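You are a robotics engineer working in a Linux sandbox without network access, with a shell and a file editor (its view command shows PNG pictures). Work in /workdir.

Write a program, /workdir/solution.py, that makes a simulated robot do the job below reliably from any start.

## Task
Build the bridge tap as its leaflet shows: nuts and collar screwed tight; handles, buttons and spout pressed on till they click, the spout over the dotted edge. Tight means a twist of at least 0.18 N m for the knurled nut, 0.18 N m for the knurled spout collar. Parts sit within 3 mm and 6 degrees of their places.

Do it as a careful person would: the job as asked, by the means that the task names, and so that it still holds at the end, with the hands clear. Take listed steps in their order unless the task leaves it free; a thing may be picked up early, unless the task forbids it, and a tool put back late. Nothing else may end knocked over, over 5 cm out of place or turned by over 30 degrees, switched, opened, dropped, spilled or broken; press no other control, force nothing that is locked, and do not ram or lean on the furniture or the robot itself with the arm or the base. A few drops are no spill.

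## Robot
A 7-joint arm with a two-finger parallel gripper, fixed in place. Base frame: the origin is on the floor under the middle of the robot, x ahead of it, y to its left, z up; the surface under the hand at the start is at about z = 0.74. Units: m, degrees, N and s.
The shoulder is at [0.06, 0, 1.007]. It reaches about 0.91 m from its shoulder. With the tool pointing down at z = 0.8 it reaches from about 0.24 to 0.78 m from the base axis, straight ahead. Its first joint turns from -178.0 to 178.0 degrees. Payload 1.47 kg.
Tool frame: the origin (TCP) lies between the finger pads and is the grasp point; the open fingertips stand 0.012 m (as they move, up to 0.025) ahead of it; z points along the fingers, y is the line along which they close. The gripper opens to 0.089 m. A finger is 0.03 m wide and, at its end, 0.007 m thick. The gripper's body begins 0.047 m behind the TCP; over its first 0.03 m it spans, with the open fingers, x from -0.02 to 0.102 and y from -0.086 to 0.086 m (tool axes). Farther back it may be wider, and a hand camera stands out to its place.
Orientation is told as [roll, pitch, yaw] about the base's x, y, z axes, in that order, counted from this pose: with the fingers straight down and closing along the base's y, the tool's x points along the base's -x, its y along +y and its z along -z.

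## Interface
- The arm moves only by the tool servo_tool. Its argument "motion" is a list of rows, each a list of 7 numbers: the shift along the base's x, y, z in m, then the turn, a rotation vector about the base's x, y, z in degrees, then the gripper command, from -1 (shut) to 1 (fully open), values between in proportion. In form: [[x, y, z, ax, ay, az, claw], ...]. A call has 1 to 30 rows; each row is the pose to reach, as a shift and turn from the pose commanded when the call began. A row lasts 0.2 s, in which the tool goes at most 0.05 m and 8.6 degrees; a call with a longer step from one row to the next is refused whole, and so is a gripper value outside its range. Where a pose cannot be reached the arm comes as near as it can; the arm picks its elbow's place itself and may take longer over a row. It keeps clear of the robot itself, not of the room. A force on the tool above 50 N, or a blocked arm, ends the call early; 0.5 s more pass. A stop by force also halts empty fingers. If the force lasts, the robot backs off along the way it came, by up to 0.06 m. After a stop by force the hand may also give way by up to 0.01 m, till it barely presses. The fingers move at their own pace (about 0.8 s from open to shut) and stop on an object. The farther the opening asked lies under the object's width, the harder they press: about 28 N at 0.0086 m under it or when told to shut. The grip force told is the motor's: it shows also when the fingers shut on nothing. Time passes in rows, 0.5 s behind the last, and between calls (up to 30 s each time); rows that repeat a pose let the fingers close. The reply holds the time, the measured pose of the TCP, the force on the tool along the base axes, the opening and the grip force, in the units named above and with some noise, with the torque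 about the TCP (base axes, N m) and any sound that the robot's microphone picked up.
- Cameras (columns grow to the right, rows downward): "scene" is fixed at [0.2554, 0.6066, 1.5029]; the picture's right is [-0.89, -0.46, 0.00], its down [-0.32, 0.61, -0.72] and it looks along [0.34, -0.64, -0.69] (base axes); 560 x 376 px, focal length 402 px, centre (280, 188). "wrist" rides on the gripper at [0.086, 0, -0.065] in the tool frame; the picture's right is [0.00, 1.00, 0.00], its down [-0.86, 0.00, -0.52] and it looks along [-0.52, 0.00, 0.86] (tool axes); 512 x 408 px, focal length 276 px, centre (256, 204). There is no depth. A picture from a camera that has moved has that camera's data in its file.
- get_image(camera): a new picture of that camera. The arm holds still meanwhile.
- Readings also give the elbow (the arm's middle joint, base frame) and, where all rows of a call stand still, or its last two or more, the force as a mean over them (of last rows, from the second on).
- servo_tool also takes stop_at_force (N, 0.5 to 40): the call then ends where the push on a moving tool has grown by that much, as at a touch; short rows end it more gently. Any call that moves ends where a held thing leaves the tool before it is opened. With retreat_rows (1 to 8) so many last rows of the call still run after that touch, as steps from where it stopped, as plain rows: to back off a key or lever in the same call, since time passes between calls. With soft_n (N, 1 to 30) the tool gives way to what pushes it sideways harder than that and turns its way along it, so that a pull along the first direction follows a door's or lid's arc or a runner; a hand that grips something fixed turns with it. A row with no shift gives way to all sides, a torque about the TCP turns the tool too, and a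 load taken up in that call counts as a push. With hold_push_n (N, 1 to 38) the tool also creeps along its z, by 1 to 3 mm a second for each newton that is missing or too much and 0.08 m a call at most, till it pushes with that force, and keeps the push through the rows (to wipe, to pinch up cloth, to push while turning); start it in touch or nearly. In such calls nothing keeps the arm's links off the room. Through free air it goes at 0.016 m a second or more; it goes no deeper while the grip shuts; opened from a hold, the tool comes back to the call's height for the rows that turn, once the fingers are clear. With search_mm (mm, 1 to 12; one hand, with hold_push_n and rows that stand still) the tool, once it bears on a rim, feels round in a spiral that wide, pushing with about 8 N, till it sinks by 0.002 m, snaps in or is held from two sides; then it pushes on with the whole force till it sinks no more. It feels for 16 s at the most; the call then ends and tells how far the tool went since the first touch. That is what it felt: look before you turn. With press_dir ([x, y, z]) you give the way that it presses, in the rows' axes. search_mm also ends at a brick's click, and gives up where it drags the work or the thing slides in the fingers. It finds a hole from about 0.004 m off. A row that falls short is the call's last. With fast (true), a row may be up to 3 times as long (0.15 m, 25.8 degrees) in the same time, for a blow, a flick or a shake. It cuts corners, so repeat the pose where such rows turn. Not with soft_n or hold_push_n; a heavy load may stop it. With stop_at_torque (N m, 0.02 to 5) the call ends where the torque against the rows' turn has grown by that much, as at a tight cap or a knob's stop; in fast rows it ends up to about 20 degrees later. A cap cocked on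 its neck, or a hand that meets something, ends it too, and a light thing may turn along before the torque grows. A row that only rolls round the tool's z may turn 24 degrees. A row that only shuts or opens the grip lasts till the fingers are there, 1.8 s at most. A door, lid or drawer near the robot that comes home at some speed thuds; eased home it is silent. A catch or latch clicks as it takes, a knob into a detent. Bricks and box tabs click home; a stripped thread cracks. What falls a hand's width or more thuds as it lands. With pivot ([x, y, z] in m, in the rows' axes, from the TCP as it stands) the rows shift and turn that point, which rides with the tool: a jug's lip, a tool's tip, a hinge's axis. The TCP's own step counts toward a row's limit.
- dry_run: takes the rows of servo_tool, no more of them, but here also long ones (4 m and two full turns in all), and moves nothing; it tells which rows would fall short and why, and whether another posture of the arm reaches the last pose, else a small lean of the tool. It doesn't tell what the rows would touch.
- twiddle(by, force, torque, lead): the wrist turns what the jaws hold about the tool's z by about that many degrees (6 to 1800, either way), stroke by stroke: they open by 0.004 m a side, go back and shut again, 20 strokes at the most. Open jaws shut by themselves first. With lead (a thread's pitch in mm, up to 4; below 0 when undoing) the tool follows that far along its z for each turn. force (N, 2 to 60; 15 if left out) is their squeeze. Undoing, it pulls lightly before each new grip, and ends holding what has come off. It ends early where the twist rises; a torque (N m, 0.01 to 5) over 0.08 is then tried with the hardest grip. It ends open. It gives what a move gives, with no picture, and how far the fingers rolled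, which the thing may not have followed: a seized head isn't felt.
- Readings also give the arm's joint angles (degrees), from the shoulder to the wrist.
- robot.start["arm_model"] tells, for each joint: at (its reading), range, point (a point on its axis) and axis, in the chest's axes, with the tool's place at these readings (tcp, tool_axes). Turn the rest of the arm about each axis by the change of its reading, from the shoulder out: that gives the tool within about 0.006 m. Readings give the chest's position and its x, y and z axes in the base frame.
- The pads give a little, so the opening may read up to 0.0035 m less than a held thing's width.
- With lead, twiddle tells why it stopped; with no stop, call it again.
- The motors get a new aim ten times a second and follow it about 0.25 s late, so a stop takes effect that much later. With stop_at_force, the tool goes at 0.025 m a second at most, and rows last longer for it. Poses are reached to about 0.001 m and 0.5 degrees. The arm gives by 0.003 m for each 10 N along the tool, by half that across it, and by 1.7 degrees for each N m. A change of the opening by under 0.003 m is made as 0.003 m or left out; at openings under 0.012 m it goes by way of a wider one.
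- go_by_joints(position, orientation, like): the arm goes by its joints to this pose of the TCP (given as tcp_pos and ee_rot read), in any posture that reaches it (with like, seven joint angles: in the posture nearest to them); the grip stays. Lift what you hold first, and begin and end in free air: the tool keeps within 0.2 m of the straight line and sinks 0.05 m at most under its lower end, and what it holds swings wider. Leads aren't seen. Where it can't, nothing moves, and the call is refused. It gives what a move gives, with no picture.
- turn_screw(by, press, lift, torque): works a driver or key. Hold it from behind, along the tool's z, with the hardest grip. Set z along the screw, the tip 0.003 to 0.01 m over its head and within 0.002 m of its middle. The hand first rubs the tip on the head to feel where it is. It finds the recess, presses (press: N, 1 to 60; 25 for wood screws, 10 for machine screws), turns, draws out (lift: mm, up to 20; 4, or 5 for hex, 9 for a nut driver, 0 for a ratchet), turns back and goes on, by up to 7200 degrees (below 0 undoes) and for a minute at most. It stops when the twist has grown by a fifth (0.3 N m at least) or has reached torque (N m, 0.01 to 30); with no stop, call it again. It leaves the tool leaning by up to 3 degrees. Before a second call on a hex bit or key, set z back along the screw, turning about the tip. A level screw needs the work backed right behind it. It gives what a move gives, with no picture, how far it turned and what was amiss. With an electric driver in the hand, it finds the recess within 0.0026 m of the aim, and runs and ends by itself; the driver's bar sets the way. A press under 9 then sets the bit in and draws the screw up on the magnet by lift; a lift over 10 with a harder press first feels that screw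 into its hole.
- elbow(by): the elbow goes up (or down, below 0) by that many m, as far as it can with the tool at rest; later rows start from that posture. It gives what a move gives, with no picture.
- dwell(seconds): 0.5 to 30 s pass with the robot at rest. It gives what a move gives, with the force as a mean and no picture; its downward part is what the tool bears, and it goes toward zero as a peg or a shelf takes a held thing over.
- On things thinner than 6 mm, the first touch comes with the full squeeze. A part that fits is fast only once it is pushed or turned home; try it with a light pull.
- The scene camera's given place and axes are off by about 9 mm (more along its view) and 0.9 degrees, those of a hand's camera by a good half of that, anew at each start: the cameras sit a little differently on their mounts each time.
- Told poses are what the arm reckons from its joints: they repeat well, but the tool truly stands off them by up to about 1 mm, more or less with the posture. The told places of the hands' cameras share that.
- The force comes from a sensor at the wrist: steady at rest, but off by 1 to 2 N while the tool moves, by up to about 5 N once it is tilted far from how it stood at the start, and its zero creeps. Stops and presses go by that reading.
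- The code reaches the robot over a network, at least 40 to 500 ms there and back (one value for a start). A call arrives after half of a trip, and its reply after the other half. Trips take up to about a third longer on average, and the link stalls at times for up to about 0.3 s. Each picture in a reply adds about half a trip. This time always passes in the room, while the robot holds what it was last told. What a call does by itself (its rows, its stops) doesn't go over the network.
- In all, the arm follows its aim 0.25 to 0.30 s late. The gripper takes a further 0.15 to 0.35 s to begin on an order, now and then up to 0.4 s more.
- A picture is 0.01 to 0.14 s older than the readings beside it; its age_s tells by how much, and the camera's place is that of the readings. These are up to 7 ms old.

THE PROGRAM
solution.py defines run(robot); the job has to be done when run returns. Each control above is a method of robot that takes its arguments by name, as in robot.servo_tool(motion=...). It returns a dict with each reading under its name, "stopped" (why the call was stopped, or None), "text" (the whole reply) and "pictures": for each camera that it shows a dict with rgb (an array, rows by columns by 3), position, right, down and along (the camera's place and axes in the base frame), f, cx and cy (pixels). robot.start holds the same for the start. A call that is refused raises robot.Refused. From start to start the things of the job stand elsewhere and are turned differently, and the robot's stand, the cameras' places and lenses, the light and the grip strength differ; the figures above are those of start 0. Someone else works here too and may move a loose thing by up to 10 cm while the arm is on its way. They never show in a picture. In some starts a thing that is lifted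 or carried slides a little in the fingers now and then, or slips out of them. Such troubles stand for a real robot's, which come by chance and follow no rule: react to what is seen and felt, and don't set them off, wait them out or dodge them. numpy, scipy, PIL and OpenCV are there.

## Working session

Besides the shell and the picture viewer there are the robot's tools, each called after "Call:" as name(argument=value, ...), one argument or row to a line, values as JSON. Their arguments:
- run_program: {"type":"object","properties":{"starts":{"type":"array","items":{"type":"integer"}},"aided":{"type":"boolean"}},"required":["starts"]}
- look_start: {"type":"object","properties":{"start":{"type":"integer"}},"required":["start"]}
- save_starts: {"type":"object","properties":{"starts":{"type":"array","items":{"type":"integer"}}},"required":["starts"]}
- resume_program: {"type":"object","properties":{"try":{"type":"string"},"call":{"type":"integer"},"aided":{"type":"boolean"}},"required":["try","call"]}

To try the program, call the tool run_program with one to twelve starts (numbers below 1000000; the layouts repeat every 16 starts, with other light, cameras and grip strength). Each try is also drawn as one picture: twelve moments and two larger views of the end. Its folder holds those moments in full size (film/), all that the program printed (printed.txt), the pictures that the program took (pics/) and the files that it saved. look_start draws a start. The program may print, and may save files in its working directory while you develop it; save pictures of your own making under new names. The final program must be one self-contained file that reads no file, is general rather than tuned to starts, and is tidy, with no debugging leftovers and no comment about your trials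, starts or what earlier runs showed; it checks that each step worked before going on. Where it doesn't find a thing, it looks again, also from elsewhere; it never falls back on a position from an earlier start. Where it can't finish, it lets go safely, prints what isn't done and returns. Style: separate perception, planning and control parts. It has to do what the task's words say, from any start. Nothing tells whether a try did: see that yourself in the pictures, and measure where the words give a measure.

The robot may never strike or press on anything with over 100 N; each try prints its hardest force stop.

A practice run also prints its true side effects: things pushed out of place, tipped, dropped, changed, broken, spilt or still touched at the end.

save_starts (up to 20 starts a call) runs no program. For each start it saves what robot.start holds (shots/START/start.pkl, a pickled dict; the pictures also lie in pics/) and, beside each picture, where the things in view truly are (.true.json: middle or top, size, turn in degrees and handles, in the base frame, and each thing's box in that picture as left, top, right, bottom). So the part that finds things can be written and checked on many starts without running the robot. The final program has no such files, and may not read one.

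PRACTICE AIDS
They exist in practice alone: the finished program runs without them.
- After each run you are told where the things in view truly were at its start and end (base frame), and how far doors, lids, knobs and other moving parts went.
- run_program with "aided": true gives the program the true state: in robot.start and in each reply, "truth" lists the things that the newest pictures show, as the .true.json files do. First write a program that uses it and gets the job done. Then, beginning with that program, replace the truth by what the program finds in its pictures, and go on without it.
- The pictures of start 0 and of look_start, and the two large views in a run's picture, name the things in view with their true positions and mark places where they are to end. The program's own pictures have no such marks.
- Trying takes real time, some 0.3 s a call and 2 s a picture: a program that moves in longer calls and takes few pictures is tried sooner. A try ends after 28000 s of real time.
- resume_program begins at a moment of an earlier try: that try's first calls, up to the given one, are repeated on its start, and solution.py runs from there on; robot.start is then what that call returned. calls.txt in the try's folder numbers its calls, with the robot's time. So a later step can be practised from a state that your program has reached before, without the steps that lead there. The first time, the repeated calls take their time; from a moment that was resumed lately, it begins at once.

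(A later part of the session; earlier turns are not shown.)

```bash
cd /workdir; for s in 170 186 165 171 172 174 160 169; do echo == $s; grep -h "^trying\|REFUSED" runs/035_start$s/log.txt | grep -v INJECTED | cut -c17-110 | uniq -c; done; sed -n '/mounted: spout collar/,$p' runs/035_start186/log.txt | cut -c1-170 | head -70
```

```text
== 170
== 186
      2  the spout has slipped in the fingers
      2  there is no clear way for the arm
      7  the hand has no room to press from above
== 165
      1  a move fell short: the held thing left the tool; the commanded pose is now the measured one
      1  the cross handle is not in the fingers as it should be
      1  a move fell short: the held thing left the tool; the commanded pose is now the measured one
      1  the blue button is not in the fingers as it should be
      1  the spout has slipped in the fingers
== 171
      1  a move fell short: the held thing left the tool; the commanded pose is now the measured one
      1  the valve seat is not in the fingers as it should be
      1  a move fell short: the held thing left the tool; the commanded pose is now the measured one
      1  the valve shroud is not in the fingers as it should be
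      1  a move fell short: the held thing left the tool; the commanded pose is now the measured one
      1  the red button is not in the fingers as it should be
== 172
      1  the knurled nut is not in the fingers as it should be
      1  the tap's body is not to be seen
      1  the spout has slipped in the fingers
== 174
      8  the hand has no room to take the red button (red side) again
== 160
      1  a move fell short: the held thing left the tool; the commanded pose is now the measured one
      1  the cross handle is not in the fingers as it should be
== 169
      1  a move fell short: the held thing left the tool; the commanded pose is now the measured one
      1  the valve shroud is not in the fingers as it should be
      1  a move fell short: the held thing left the tool; the commanded pose is now the measured one
      1  the spout is not in the fingers as it should be
mounted: spout collar (middle)
#1223 2495s inspect(<spout [ 502.3 -208.9  751.5] tilt 91 binf s1.00 e0>) -> <spout [ 502.3 -208.9  751.5] tilt 91 binf s1.00 e0> 
#1223 2495s slanted(<spout [ 502.3 -208.9  751.5] tilt 91 binf s1.00 e0>, [610.7 200.1 847.2] t0 y-0) ->  
#1223 2495s restanding(<spout [ 502.3 -208.9  751.5] tilt 91 binf s1.00 e0>) -> (<g w20/34 lean 90>, [ 722.3 -115.9  763.3] t90 y-120) 
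    confirm <spout [ 502.2 -208.9  751.5] tilt 91 binf s1.00 e0> TRUE swan neck spout d[-0.2 -2.1  0.5] tilt 91 yaw -118.0
#1234 2515s grip(spout, <g w20/34 lean 90>) ->  tcp [ 447.5 -204.5  768.8] w19.9 F[-1. -0. -1.]
#1239 2529s feel_down(0.0086) -> True tcp [632.8 -63.6 781.7] w19.9 F[-1. -0. -3.]
#1241 2532s put_down([ 722.3 -115.9  763.3] t90 y-120) ->  tcp [632.9 -63.9 831.2] w33.9 F[-1. -0. -1.]
#1251 2546s inspect(<spout [ 602.2 -107.9  763.6] tilt 91 binf s1.00 e0>) -> <spout [ 602.2 -107.9  763.6] tilt 91 binf s1.00 e0> 
#1251 2546s slanted(<spout [ 602.2 -107.9  763.6] tilt 91 binf s1.00 e0>, [610.7 200.1 847.2] t0 y-0) -> <g w20/34 lean 30> 
    confirm <spout [ 602.2 -108.1  763.6] tilt 91 binf s1.00 e0> TRUE swan neck spout d[-2.2  1.1 -0.6] tilt 91 yaw 122.0
#1267 2577s grip(spout, <g w20/34 lean 30>) ->  tcp [620.8 -54.7 781.6] w19.9 F[-1. -1. -1.]
    locate_held [ 42.6   0.  -48.9   0.   37.9   0. ] ref [ 0.3 -0.7 -0.5]  TRUE  d[-2.  -8.4 -4.5] tilt 42 yaw 74.0
#1274 2589s hover_over(spout (middle)) !! the spout has slipped in the fingers | tcp [ 611.3  218.6 1049.8] w19.9 F[-0. -1. -4.]
trying again, as the spout has slipped in the fingers
   #1275 servo_tool None ['out of reach, approached as far as the arm can: row 5 (row 5: the arm is stretched; short by 0.005 m and 0.0 degrees)'] 
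#1281 2605s feel_down(0.0090) -> False tcp [632.  -63.9 789.9] w19.9 F[ 0.  0. -1.]
#1283 2609s put_down([ 722.3 -115.9  763.3] t90 y-120) ->  tcp [615.4 -54.4 835.5] w34.3 F[-0. -0. -2.]
#1294 2624s inspect(<spout [ 600.  -108.4  761.8] tilt 91 binf s1.00 e0>) -> <spout [ 600.  -108.4  761.8] tilt 91 binf s1.00 e0> 
#1294 2624s slanted(<spout [ 600.  -108.4  761.8] tilt 91 binf s1.00 e0>, [610.7 200.1 847.2] t0 y-0) -> <g w20/34 lean 30> 
    confirm <spout [ 600.2 -108.6  761.4] tilt 91 binf s1.00 e0> TRUE swan neck spout d[-0.2  0.6  1.6] tilt 91 yaw 122.0
#1309 2652s grip(spout, <g w20/34 lean 30>) ->  tcp [628.5 -62.2 783.3] w19.9 F[-0. -0. -2.]
    locate_held [ 32.6   0.  -33.    0.   31.3   0. ] ref [ 0.3 -0.7 -0.5]  TRUE  d[ -2.7 -10.2 -16.3] tilt 59 yaw 64.0
#1315 2664s hover_over(spout (middle)) !! the spout has slipped in the fingers | tcp [ 610.9  220.8 1035.6] w19.9 F[-0. -0. -4.]
trying again, as the spout has slipped in the fingers
#1322 2680s feel_down(0.0085) -> False tcp [642.8 -69.2 791. ] w19.9 F[ 1.  0. -1.]
#1324 2684s put_down([ 722.3 -115.9  763.3] t90 y-120) ->  tcp [621.4 -58.7 833.8] w34.3 F[-0.  0. -2.]
#1335 2699s inspect(<spout [ 604.2 -109.6  761.9] tilt 91 binf s1.00 e0>) -> <spout [ 604.2 -109.6  761.9] tilt 91 binf s1.00 e0> 
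#1335 2699s slanted(<spout [ 604.2 -109.6  761.9] tilt 91 binf s1.00 e0>, [610.7 200.1 847.2] t0 y-0) -> <g w20/34 lean 30> 
    confirm <spout [ 604.  -109.7  761.8] tilt 91 binf s1.00 e0> TRUE swan neck spout d[-1.  -0.3  1.2] tilt 91 yaw 123.0
#1349 2725s grip(spout, <g w20/34 lean 30>) ->  tcp [621.1 -56.3 779.7] w19.9 F[-1. -1. -1.]
    locate_held [0.9 0.  1.5 0.  0.  0. ] ref [ 0.3 -0.7 -0.5]  TRUE  d[-1.1  2.2  1.6] tilt 0 yaw 91.0
    locate_body [ 0.7 -0.1 -0.   0.   0.   0.1]
#1356 2738s hover_over(spout (middle)) -> [611.4 218.1 968.3] t150 y90 
#1364 2754s feel_down(0.0470, 0.0015) -> True tcp [ 610.6  218.1 1000.9] w19.9 F[-1. -1. -4.]
       press tcp [610.3 217.7 995.3] w19.9 F[ 0. -1. -4.] [-0.13, 0.0, 0.07]
       press tcp [611.3 217.9 994.6] w19.9 F[-1. -1. -4.] [-0.19, 0.18, 0.04]
#1366 2757s press(7, 0.9973) ->  tcp [611.3 217.9 994.6] w19.9 F[-1. -1. -4.]
   INJECTED weak
trying again, as INJECTED not home
#1369 2762s examine(spout, [611.4 200.  847.2] t0 y0, 0.0470) !! there is no clear way for the arm | tcp [ 611.1  243.4 1039.2] w42.3 F[-0. -0. -2.]
trying again, as there is no clear way for the arm
#1370 2764s examine(spout, [611.4 200.  847.2] t0 y0, 0.0470) !! there is no clear way for the arm | tcp [ 611.1  243.4 1039.2] w50.4 F[-0. -0. -2.]
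trying again, as there is no clear way for the arm
#1386 2791s examine(spout, [611.4 200.  847.2] t0 y0, 0.0470) -> <spout [668.9 202.2 951. ] tilt 2 binf s1.00 e0> 
#1386 2791s press_on_arch(spout (middle), <spout [668.9 202.2 951. ] tilt 2 binf s1.00 e0>) !! the hand has no room to press from above | tcp [ 611.3   80.2 1161.8] w88.9
trying again, as the hand has no room to press from above
#1401 2814s examine(spout, [611.4 200.  847.2] t0 y0, 0.0470) -> <spout [668.7 201.9 950.8] tilt 3 binf s1.00 e0> 
#1401 2814s press_on_arch(spout (middle), <spout [668.7 201.9 950.8] tilt 3 binf s1.00 e0>) !! the hand has no room to press from above | tcp [ 552.2  303.3 1161.3] w88.9
trying again, as the hand has no room to press from above
#1415 2835s examine(spout, [611.4 200.  847.2] t0 y0, 0.0470) -> <spout [668.7 201.9 950.8] tilt 3 binf s1.00 e0> 
#1415 2835s press_on_arch(spout (middle), <spout [668.7 201.9 950.8] tilt 3 binf s1.00 e0>) !! the hand has no room to press from above | tcp [ 611.7   80.6 1161. ] w88.9
trying again, as the hand has no room to press from above
#1430 2858s examine(spout, [611.4 200.  847.2] t0 y0, 0.0470) -> <spout [669.2 202.  950.9] tilt 2 binf s1.00 e0> 
#1430 2858s press_on_arch(spout (middle), <spout [669.2 202.  950.9] tilt 2 binf s1.00 e0>) !! the hand has no room to press from above | tcp [ 551.6  303.  1161.4] w88.9
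trying again, as the hand has no room to press from above
#1444 2879s examine(spout, [611.4 200.  847.2] t0 y0, 0.0470) -> <spout [669.1 202.1 950.9] tilt 2 binf s1.00 e0> 
#1444 2879s press_on_arch(spout (middle), <spout [669.1 202.1 950.9] tilt 2 binf s1.00 e0>) !! the hand has no room to press from above | tcp [ 611.5   80.7 1161.4] w88.9
trying again, as the hand has no room to press from above
#1459 2902s examine(spout, [611.4 200.  847.2] t0 y0, 0.0470) -> <spout [668.9 202.1 950.9] tilt 3 binf s1.00 e0> 
#1459 2902s press_on_arch(spout (middle), <spout [668.9 202.1 950.9] tilt 3 binf s1.00 e0>) !! the hand has no room to press from above | tcp [ 552.3  303.5 1161. ] w88.9
trying again, as the hand has no room to press from above
#1473 2923s examine(spout, [611.4 200.  847.2] t0 y0, 0.0470) -> <spout [669.1 201.8 950.7] tilt 2 binf s1.00 e0> 
#1473 2923s press_on_arch(spout (middle), <spout [669.1 201.8 950.7] tilt 2 binf s1.00 e0>) !! the hand has no room to press from above | tcp [ 611.3   80.4 1161.1] w88.9
trying again, as the hand has no room to press from above
stopped, as too many tries went wrong; not done: spout (middle)
```

```bash
cd /workdir; ls; wc -l src/*.py; ls runs | tail -20; cat dev/build.py; cat dev/stub_inject.py
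```

```text
dev
mont.py
pics
runs
shots
solution.py
src
start0
v
    46 src/00_head.py
   171 src/10_geometry.py
   139 src/20_shapes.py
   147 src/22_kit.py
    50 src/25_hand.py
   210 src/30_view.py
    87 src/34_body.py
   186 src/36_search.py
   220 src/38_scene.py
   100 src/50_kinematics.py
   123 src/55_paths.py
   237 src/58_grasps.py
   244 src/70_control.py
   262 src/80_observer.py
   383 src/90_job.py
  2605 total
032_start131
032_start132
032_start134
032_start135
033_start138
033_start143
033_start147
033_start148
033_start150
033_start151
034_start152
034_start154
035_start160
035_start165
035_start169
035_start170
035_start171
035_start172
035_start174
035_start186
"concatenate src -> given path (default /workdir/solution.py), and look for undefined names / long lines"
import glob,sys,ast,builtins,re
s=''.join(open(f).read() for f in sorted(glob.glob('/workdir/src/*.py')))
s=re.sub(r'\n+(?=(?:@dataclass|@lru_cache|class |def |# =====.*\n# [A-Z]))','\n\n\n',s)
s=re.sub(r'(\n(?:@dataclass|@lru_cache).*|\n# =====.*\n# [A-Z].*\n# =====.*XXX)\n\n\n',r'\1\n',s)
open(sys.argv[1] if len(sys.argv)>1 else '/workdir/solution.py','w').write(s)
t=ast.parse(s); defined=set(dir(builtins)); attrs=set(); used=[]; 
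for n in ast.walk(t):
    if isinstance(n,(ast.FunctionDef,ast.ClassDef)): defined.add(n.name)
    elif isinstance(n,ast.arg): defined.add(n.arg)
    elif isinstance(n,ast.alias): defined.add((n.asname or n.name))
    elif isinstance(n,ast.ExceptHandler) and n.name: defined.add(n.name)
    elif isinstance(n,ast.Name) and isinstance(n.ctx,ast.Store): defined.add(n.id)
    elif isinstance(n,ast.Name): used.append(n.id)
    elif isinstance(n,ast.Attribute): (defined.add(n.attr) if isinstance(n.ctx,ast.Store) else attrs.add(n.attr))
print('undefined',set(used)-defined)
print('unused',[n for n in defined-set(dir(builtins))-set(used)-attrs if not n.startswith('__')])
print('foreign attrs on own objects',{a for a in re.findall(r'self\.(?:arm|scene|paths|mover|observer|grasps|kinematics)?\.?(\w+)',s) if a not in defined})
print(len(s.splitlines()),'lines; long:',sum(len(l)>120 for l in s.splitlines()))
VERBOSE=('press','drag')
INJECT=True
exec(compile(open('/workdir/dev/harness.py').read(),'/workdir/dev/harness.py','exec'))
```

```bash
cd /workdir; cat src/90_job.py
```

```text
# ======================================================================================
# Job
# ======================================================================================

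LET_GO, PRESS, CLICK, SCREW = "let go", "press", "click", "screw"


@dataclass(eq=False)
class Step:
    """One part to mount. Measures are in millimetres; heights are those of the part's foot over the board."""
    kind: Kind
    side: float
    tips: float          # how high above its foot the fingertips take the part
    brink: float         # where it would stand on top instead of going in or over
    entered: float       # below which it is surely going in or over
    home: float
    fastening: str
    yaw: float = 0.0

    @property
    def name(self):
        sides = {RED_SIDE: "red side", MIDDLE: "middle", BLUE_SIDE: "blue side"}
        return f"{self.kind.name} ({sides[self.side]})"

    @property
    def place(self):
        """Its home in the body's frame."""
        return shift(0, self.side * MM, self.home * MM) @ turn(Z, self.yaw)

    @property
    def drop(self):
        """How far above its home the fingers must let it go, in metres."""
        return self.above_home(self.brink - self.tips) if self.kind is SEAT else 0.0

    def above_home(self, height):
        return (height - self.home) * MM


def both_sides(red_kind, blue_kind, *measures):
    return [Step(red_kind, RED_SIDE, *measures), Step(blue_kind, BLUE_SIDE, *measures)]


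LEAFLET = [*both_sides(SEAT, SEAT, 5.5, 114, 111.5, 82, LET_GO),
           *both_sides(RED_CARTRIDGE, BLUE_CARTRIDGE, 32, 114, 112.3, 92, PRESS),
           *both_sides(NUT, NUT, 2, 113.5, 111.3, 104, SCREW),
           *both_sides(SHROUD, SHROUD, 3, 117, 104, 100, LET_GO),
           *both_sides(HANDLE, HANDLE, 23.5, 146, 143, 130, CLICK),
           *both_sides(RED_BUTTON, BLUE_BUTTON, 6.5, 158, 155.3, 152, CLICK),
           Step(BUSH, MIDDLE, 6.5, 124, 124, 119, PRESS),
           Step(COLLAR, MIDDLE, 8, 123, 120.8, 114, SCREW),
           Step(SPOUT, MIDDLE, 0, 138, 125, 95, CLICK, yaw=180)]


class Builder:
    """Works through the leaflet."""

    TRIES = 12
    HOVER = 0.04
    GENTLE, FIRM, HARD = 7, 30, 39      # N
    TIGHT = 0.26                        # N m, with a margin over what the task asks
    THREAD_PITCH = 1.5                  # mm
    PECKS = np.concatenate([radius * MM * turn(Z, np.arange(count) * 360 / count)[:, :3, 0]
                            for radius, count in ((1, 6), (2.2, 8))])

    def __init__(self, robot):
        kinematics = Kinematics(robot.start)
        self.scene = Scene()
        self.arm = Arm(robot, kinematics)
        self.paths = Pathfinder(kinematics, self.scene)
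        self.grasps = GraspPlanner(self.paths)
        tight_grasps = [GraspPlanner(self.paths, (0.005,), margin) for margin in (0.0005, -0.001)]
        self.all_grasps = [self.grasps] + tight_grasps
        self.mover = Mover(self.arm, self.paths)
        self.observer = Observer(self.mover)
        self.to_do = list(LEAFLET)
        self.begun = None            # the step whose part may have been left on the tap
        self.failures = Counter()    # in the present step: of each way to move a part, and of each kind of setback

    def build(self):
        self.keep_trying(self.observer.survey)
        while self.to_do:
            step = self.to_do[0]
            self.keep_trying(self.mount, step)
            self.scene.mounted.append(Part(step.kind, step.place))
            self.to_do.pop(0)
            self.failures.clear()
            print(f"mounted: {step.name}")

    def keep_trying(self, action, *arguments):
        for _ in range(self.TRIES):
            try:
                return action(*arguments)
            except (Setback, ValueError) as setback:      # a ValueError comes from a fit with nothing to work on
                self.note(setback)
                self.recover()
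        raise Unfinished("too many tries went wrong")

    def note(self, setback):
        print(f"trying again, as {setback}")
        self.failures[type(setback)] += 1
        if self.failures[Bump] == 3:
            raise Unfinished("the arm keeps meeting something")

    def recover(self):
        """Gets the hand clear and empty, and looks for anything that it has lost."""
        for _ in range(4):
            try:
                if self.arm.held:
                    self.arm.check_hold()
                    self.lay_aside()
                else:
                    self.mover.back_off()
                lost, self.arm.lost = self.arm.lost, None
                return lost and self.observer.search_below(lost)
            except (Setback, ValueError) as setback:
                self.note(setback)
        raise Unfinished("the hand can't get clear")

    def lay_aside(self):
        """Puts the held part down on free ground: standing if it can be, the spout on its side."""
        held = self.arm.held
        with suppress(NoWay):      # it is high up already
            self.mover.lift()
        grasp = replace(self.arm.grasp, pose=inverse(held.pose))
        attitudes = list(turn(X, (90, -90))) if held.kind is SPOUT else [np.eye(4)]
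        attitudes.append(placed_at(self.arm.pose @ held.pose, np.zeros(3)))
        for attitude, grasps in product(attitudes, self.all_grasps):
            lowest = apply(attitude, held.kind.shape.hull)[:, 2].min()
            aloft = max(0, lowest + 0.003 - lowest_hand_point(attitude @ grasp.pose, grasp.width))
            place = grasps.free_place(held.kind, shift(z=aloft - lowest) @ attitude, grasp) if aloft < 0.02 else None
            if place is not None and self.arm.held:
                with suppress(NoWay):
                    self.carry_to(place)
                    self.begun = None
                    return
        self.let_go()

    def let_go(self):
        """Lowers whatever the hand holds till it touches, lets go of it there and draws back."""
        if self.arm.held:
            self.arm.feel_down(self.arm.pose[2, 3] - NOMINAL_BOARD_HEIGHT + BOARD_THICKNESS, 0.005)
            self.mover.release()
        self.mover.back_off()

    def mount(self, step):
        """Does a step, going on from where an earlier try has left its part, and checks the result."""
        left = self.examine(step) if self.begun is step else None
        if left and step.kind is SEAT:
            return self.free_seat(step)
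        if left and step.kind is SPOUT and self.is_near_home(step, left, 0.008):
            return self.press_on_arch(step, left)
        if left and step.kind is not SPOUT and self.is_near_home(step, left, step.above_home(step.entered)):
            home = self.regrip(step, left)
        else:
            if left:
                self.scene.loose.append(left)
                self.restand(left)
            self.begun = None
            self.fetch(step)
            self.begun = step
            home = self.hover_over(step)
            self.insert(step, home)
        self.fasten(step, home)
        self.verify(step)

    # Fetching

    def fetch(self, step):
        """Gets the step's part into the hand, first standing it the right way up and within easy reach."""
        least_uprightness = [0.035]
        for _ in range(9):
            part = self.observer.find(step.kind)
            if step.kind is SPOUT:
                grasp = self.grasps.slanted(part, self.scene.body @ step.place)
            else:
                grasp = self.grasps.upright(part, step.tips * MM, self.arm.joints) if part.stands else None
            if grasp and step.kind.two_faced and len(least_uprightness) < 3:
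                upright = self.observer.uprightness(part)
                if upright < least_uprightness[-1]:       # once turned over, it only has to look better than before
                    least_uprightness.append(upright)
                    part.pose, grasp = part.pose @ step.kind.flip, None
            if grasp:
                return self.pick(part, grasp)
            self.restand(part)
        raise Setback(f"the {step.kind.name} won't stand")

    def pick(self, part, grasp):
        self.approach(part, grasp)
        self.observer.confirm(part)
        self.mover.take(part, grasp)
        self.observer.note_grip()
        self.mover.lift()

    def approach(self, part, grasp):
        self.arm.open_to(grasp.opening)
        self.mover.travel(part.pose @ grasp.pose @ shift(z=-GraspPlanner.STANDOFF))

    def restand(self, part, depth=2):
        """Brings the part nearer to standing within reach, or else moves a thing that is in the way of that."""
        ways = [(grasps.restanding, self.transfer) for grasps in self.all_grasps]
        ways.append((self.all_grasps[1].dragging, self.mover.drag))
        for planner, action in sorted(ways, key=lambda way: self.failures[way[0]] // 2):
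            plan = planner(part)
            if plan:
                self.failures[planner] += 1      # taken back once it has worked
                action(part, *plan)
                self.failures[planner] -= 1
                return
            hindrance = depth and self.hindrance(part, planner)
            if hindrance:
                hindrance = self.observer.inspect(hindrance)
                if hindrance:
                    self.restand(hindrance, depth - 1)
                return
        raise Setback(f"the {part.kind.name} is out of reach")

    def hindrance(self, part, planner):
        """The loose thing without which the planner would find a way for the part, if there is one."""
        loose = self.scene.loose
        others = [other for other in loose if other is not part
                  and distance_to(other.solids, part.middle, 1) < (0.3 if other.kind is SPOUT else 0.1)]
        try:
            for other in sorted(others, key=lambda other: other.kind is SPOUT):
                self.scene.loose = [each for each in loose if each is not other]
                if planner(part):
                    return other
        finally:
            self.scene.loose = loose
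        return None

    def transfer(self, part, grasp, place):
        self.pick(part, grasp)
        self.carry_to(place)

    def carry_to(self, place):
        self.mover.travel(shift(z=GraspPlanner.STANDOFF) @ place @ inverse(self.arm.held.pose))
        self.mover.put_down(place)

    # Mounting

    def hover_over(self, step):
        """Brings the held part over its place; returns the tool pose at which the part would be home."""
        lift = step.above_home(step.brink) + self.HOVER
        place = self.grasps.mounting_pose(self.scene.body @ step.place @ shift(z=step.drop), step.kind.period,
                                          self.arm.grasp, lift - step.drop, self.arm.joints)
        if place is None:
            raise Setback(f"the hand has no room to mount the {step.name}")
        place = inverse(self.scene.body) @ place @ shift(z=-step.drop)
        for is_last_look in (False, True):
            self.mover.travel(self.scene.body @ place @ shift(z=lift) @ self.arm.grasp.pose)
            view = self.observer.snap()
            self.observer.locate_held(view)
            if self.observer.locate_body(view) or is_last_look:
                break
            self.observer.relocate_body()
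        home, grasp = self.scene.body @ place @ inverse(self.arm.held.pose), self.arm.grasp
        if self.all_grasps[1].room(shift(z=[step.drop + 0.006]) @ home, grasp.width, grasp.opening)[0] <= 0:
            raise Setback(f"the {step.kind.name} has slipped so that the hand has no room to mount it")
        return home

    def insert(self, step, home):
        """Lowers the part into or over its socket, trying a little to the sides where it stands on the brink.

        The long spout is first tried along the line on which its foot may have swung between the pads.
        """
        self.arm.clicked = False
        brink = shift(z=step.above_home(step.brink)) @ home
        entered = home[2, 3] + step.above_home(step.entered)
        self.arm.settle(placed_at(home, position(home) + (self.arm.pose[2, 3] - home[2, 3]) * Z))
        if self.arm.steer(shift(z=0.006) @ brink, 0.004, guard=4, hold=3):
            raise Setback(f"the {step.kind.name} touched too early")
        swings = np.array([3, -3, 6, -6] if step.kind is SPOUT else [])[:, None] * MM * unit(np.cross(home[:3, 1], Z))
        for peck in np.concatenate([[np.zeros(3)], swings, self.PECKS]):
            self.arm.settle(shift_by(peck + 0.002 * Z) @ brink)
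            self.arm.feel_down(self.arm.pose[2, 3] - home[2, 3] - step.drop + 0.002, 0.0015)
            if self.arm.pose[2, 3] > entered:
                self.arm.press(self.GENTLE, entered - 0.001)
            self.arm.check_hold()
            if self.arm.pose[2, 3] < entered:
                return
            self.arm.slide(shift(z=brink[2, 3] + 0.002 - self.arm.pose[2, 3]) @ self.arm.aim, 0.004, hold=3)
        raise Setback(f"the {step.kind.name} won't go on")

    def regrip(self, step, part):
        """Takes hold of a part that is on its socket but not yet home; returns the tool pose for its home."""
        home = self.scene.body @ step.place
        offset = inverse(home) @ part.pose
        part.pose = home @ shift(z=offset[2, 3]) @ turn(Z, yaw_of(offset))
        self.scene.loose.append(part)
        grasp = self.grasps.upright(part, step.tips * MM, self.arm.joints)
        if grasp is None:
            raise Setback(f"the hand has no room to take the {step.name} again")
        self.approach(part, grasp)
        self.mover.take(part, grasp)
        self.arm.feel_down(max(offset[2, 3], 0) + 0.002)
        return shift(z=-offset[2, 3]) @ part.pose @ grasp.pose

    def fasten(self, step, home):
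        """Screws or presses the held part home, lets go and withdraws."""
        if step.fastening == SCREW:
            is_fast = self.arm.screw(self.TIGHT, self.THREAD_PITCH, 8)
        else:
            force = self.GENTLE if step.fastening == LET_GO else self.HARD if step.kind is SPOUT else self.FIRM
            slack = GraspPlanner.SLACK - 0.003 if step.kind is SPOUT else 0.001 if step.fastening == LET_GO else 0.003
            self.arm.press(force, home[2, 3] + step.drop - slack)
            self.arm.open_to(self.arm.grasp.opening)
            is_fast = step.fastening == LET_GO or self.arm.clicked
        self.arm.withdraw(GraspPlanner.STANDOFF)
        if not is_fast and step.fastening != SCREW and step.kind is not SPOUT:
            top = self.scene.body @ step.place @ shift(z=step.kind.height)
            is_fast = abs(self.press_on_top(top, self.HARD)) < 0.0018
        if not is_fast:
            raise Setback(f"the {step.name} is not home")

    def press_on_top(self, top, force, way=-Z):
        """Presses with the shut fingertips toward that place; tells how far above it they end."""
        goal = position(top) + tip_reach(0) * Z
        self.arm.open_to(0)
        self.arm.settle(placed_at(self.arm.pose, goal + 0.025 * Z))
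        if self.arm.feel_down(0.035):
            self.arm.press(force, goal[2] - 0.016, way)
        excess = self.arm.pose[2, 3] - goal[2]
        self.arm.withdraw(0.03)
        return excess

    def go_above(self, top, period):
        """Brings the upright hand over that place, turned like it but for a multiple of the period."""
        grasp = Grasp(shift(z=tip_reach(0)) @ DOWN, 0, 0)
        place = self.grasps.mounting_pose(top, period, grasp, self.HOVER, self.arm.joints)
        if place is None:
            raise Setback("the hand has no room to press from above")
        self.mover.travel(shift(z=self.HOVER) @ place @ grasp.pose)

    def free_seat(self, step):
        """Nudges a seat that has caught in its socket's mouth; it drops, or else the cartridge takes it along."""
        mouth = self.scene.body @ shift(0, step.side * MM, step.brink * MM)
        self.go_above(mouth, SEAT.period)
        if self.press_on_top(mouth, self.GENTLE) > 0.004:
            raise Setback(f"the {step.name} is stuck on its socket")

    def press_on_arch(self, step, spout):
        """Presses the spout harder than the pads can: on top of its arch, and toward its socket so it can't jam."""
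        self.scene.loose.append(spout)
        top = placed_at(turn(Z, yaw_of(spout.pose)) @ ARCH_TOP, position(spout.pose @ ARCH_TOP))
        self.go_above(top, 180)
        self.press_on_top(top, self.HARD + 4, unit(position(spout.pose @ shift(z=0.02)) - position(top)))
        if not self.arm.clicked:
            raise Setback(f"the {step.name} does not click")

    # Checking

    def examine(self, step):
        """The step's part if it shows on its socket. A seat shows only while it is in the socket's mouth."""
        start = step.above_home(step.brink - 12) if step.kind is SEAT else 0
        return self.observer.examine(step.kind, self.scene.body @ step.place @ shift(z=start),
                                     step.above_home(step.brink + 4) - start)

    def is_near_home(self, step, part, height):
        """Whether the part sits straight and square on its socket, no more than that height above its home."""
        offset = inverse(self.scene.body @ step.place) @ part.pose
        is_square = not step.kind.period or abs(wrapped(yaw_of(offset), step.kind.period)) < 4
        return offset[2, 3] < height and norm(offset[:2, 3]) < 0.004 and tilt_of(offset) < 6 and is_square

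    def verify(self, step):
        """Looks at a part that neither clicks nor is felt to be home."""
        if step.fastening in (LET_GO, SCREW):
            part = self.examine(step)
            if step.kind is SEAT:
                if part:
                    self.free_seat(step)
            elif not (part and self.is_near_home(step, part, 0.002)):
                raise Setback(f"the {step.name} does not show in its place")


def run(robot):
    builder = Builder(robot)
    try:
        builder.build()
    except Unfinished as reason:
        print(f"stopped, as {reason}; not done: {', '.join(step.name for step in builder.to_do)}")
        with suppress(Setback):
            builder.let_go()
```

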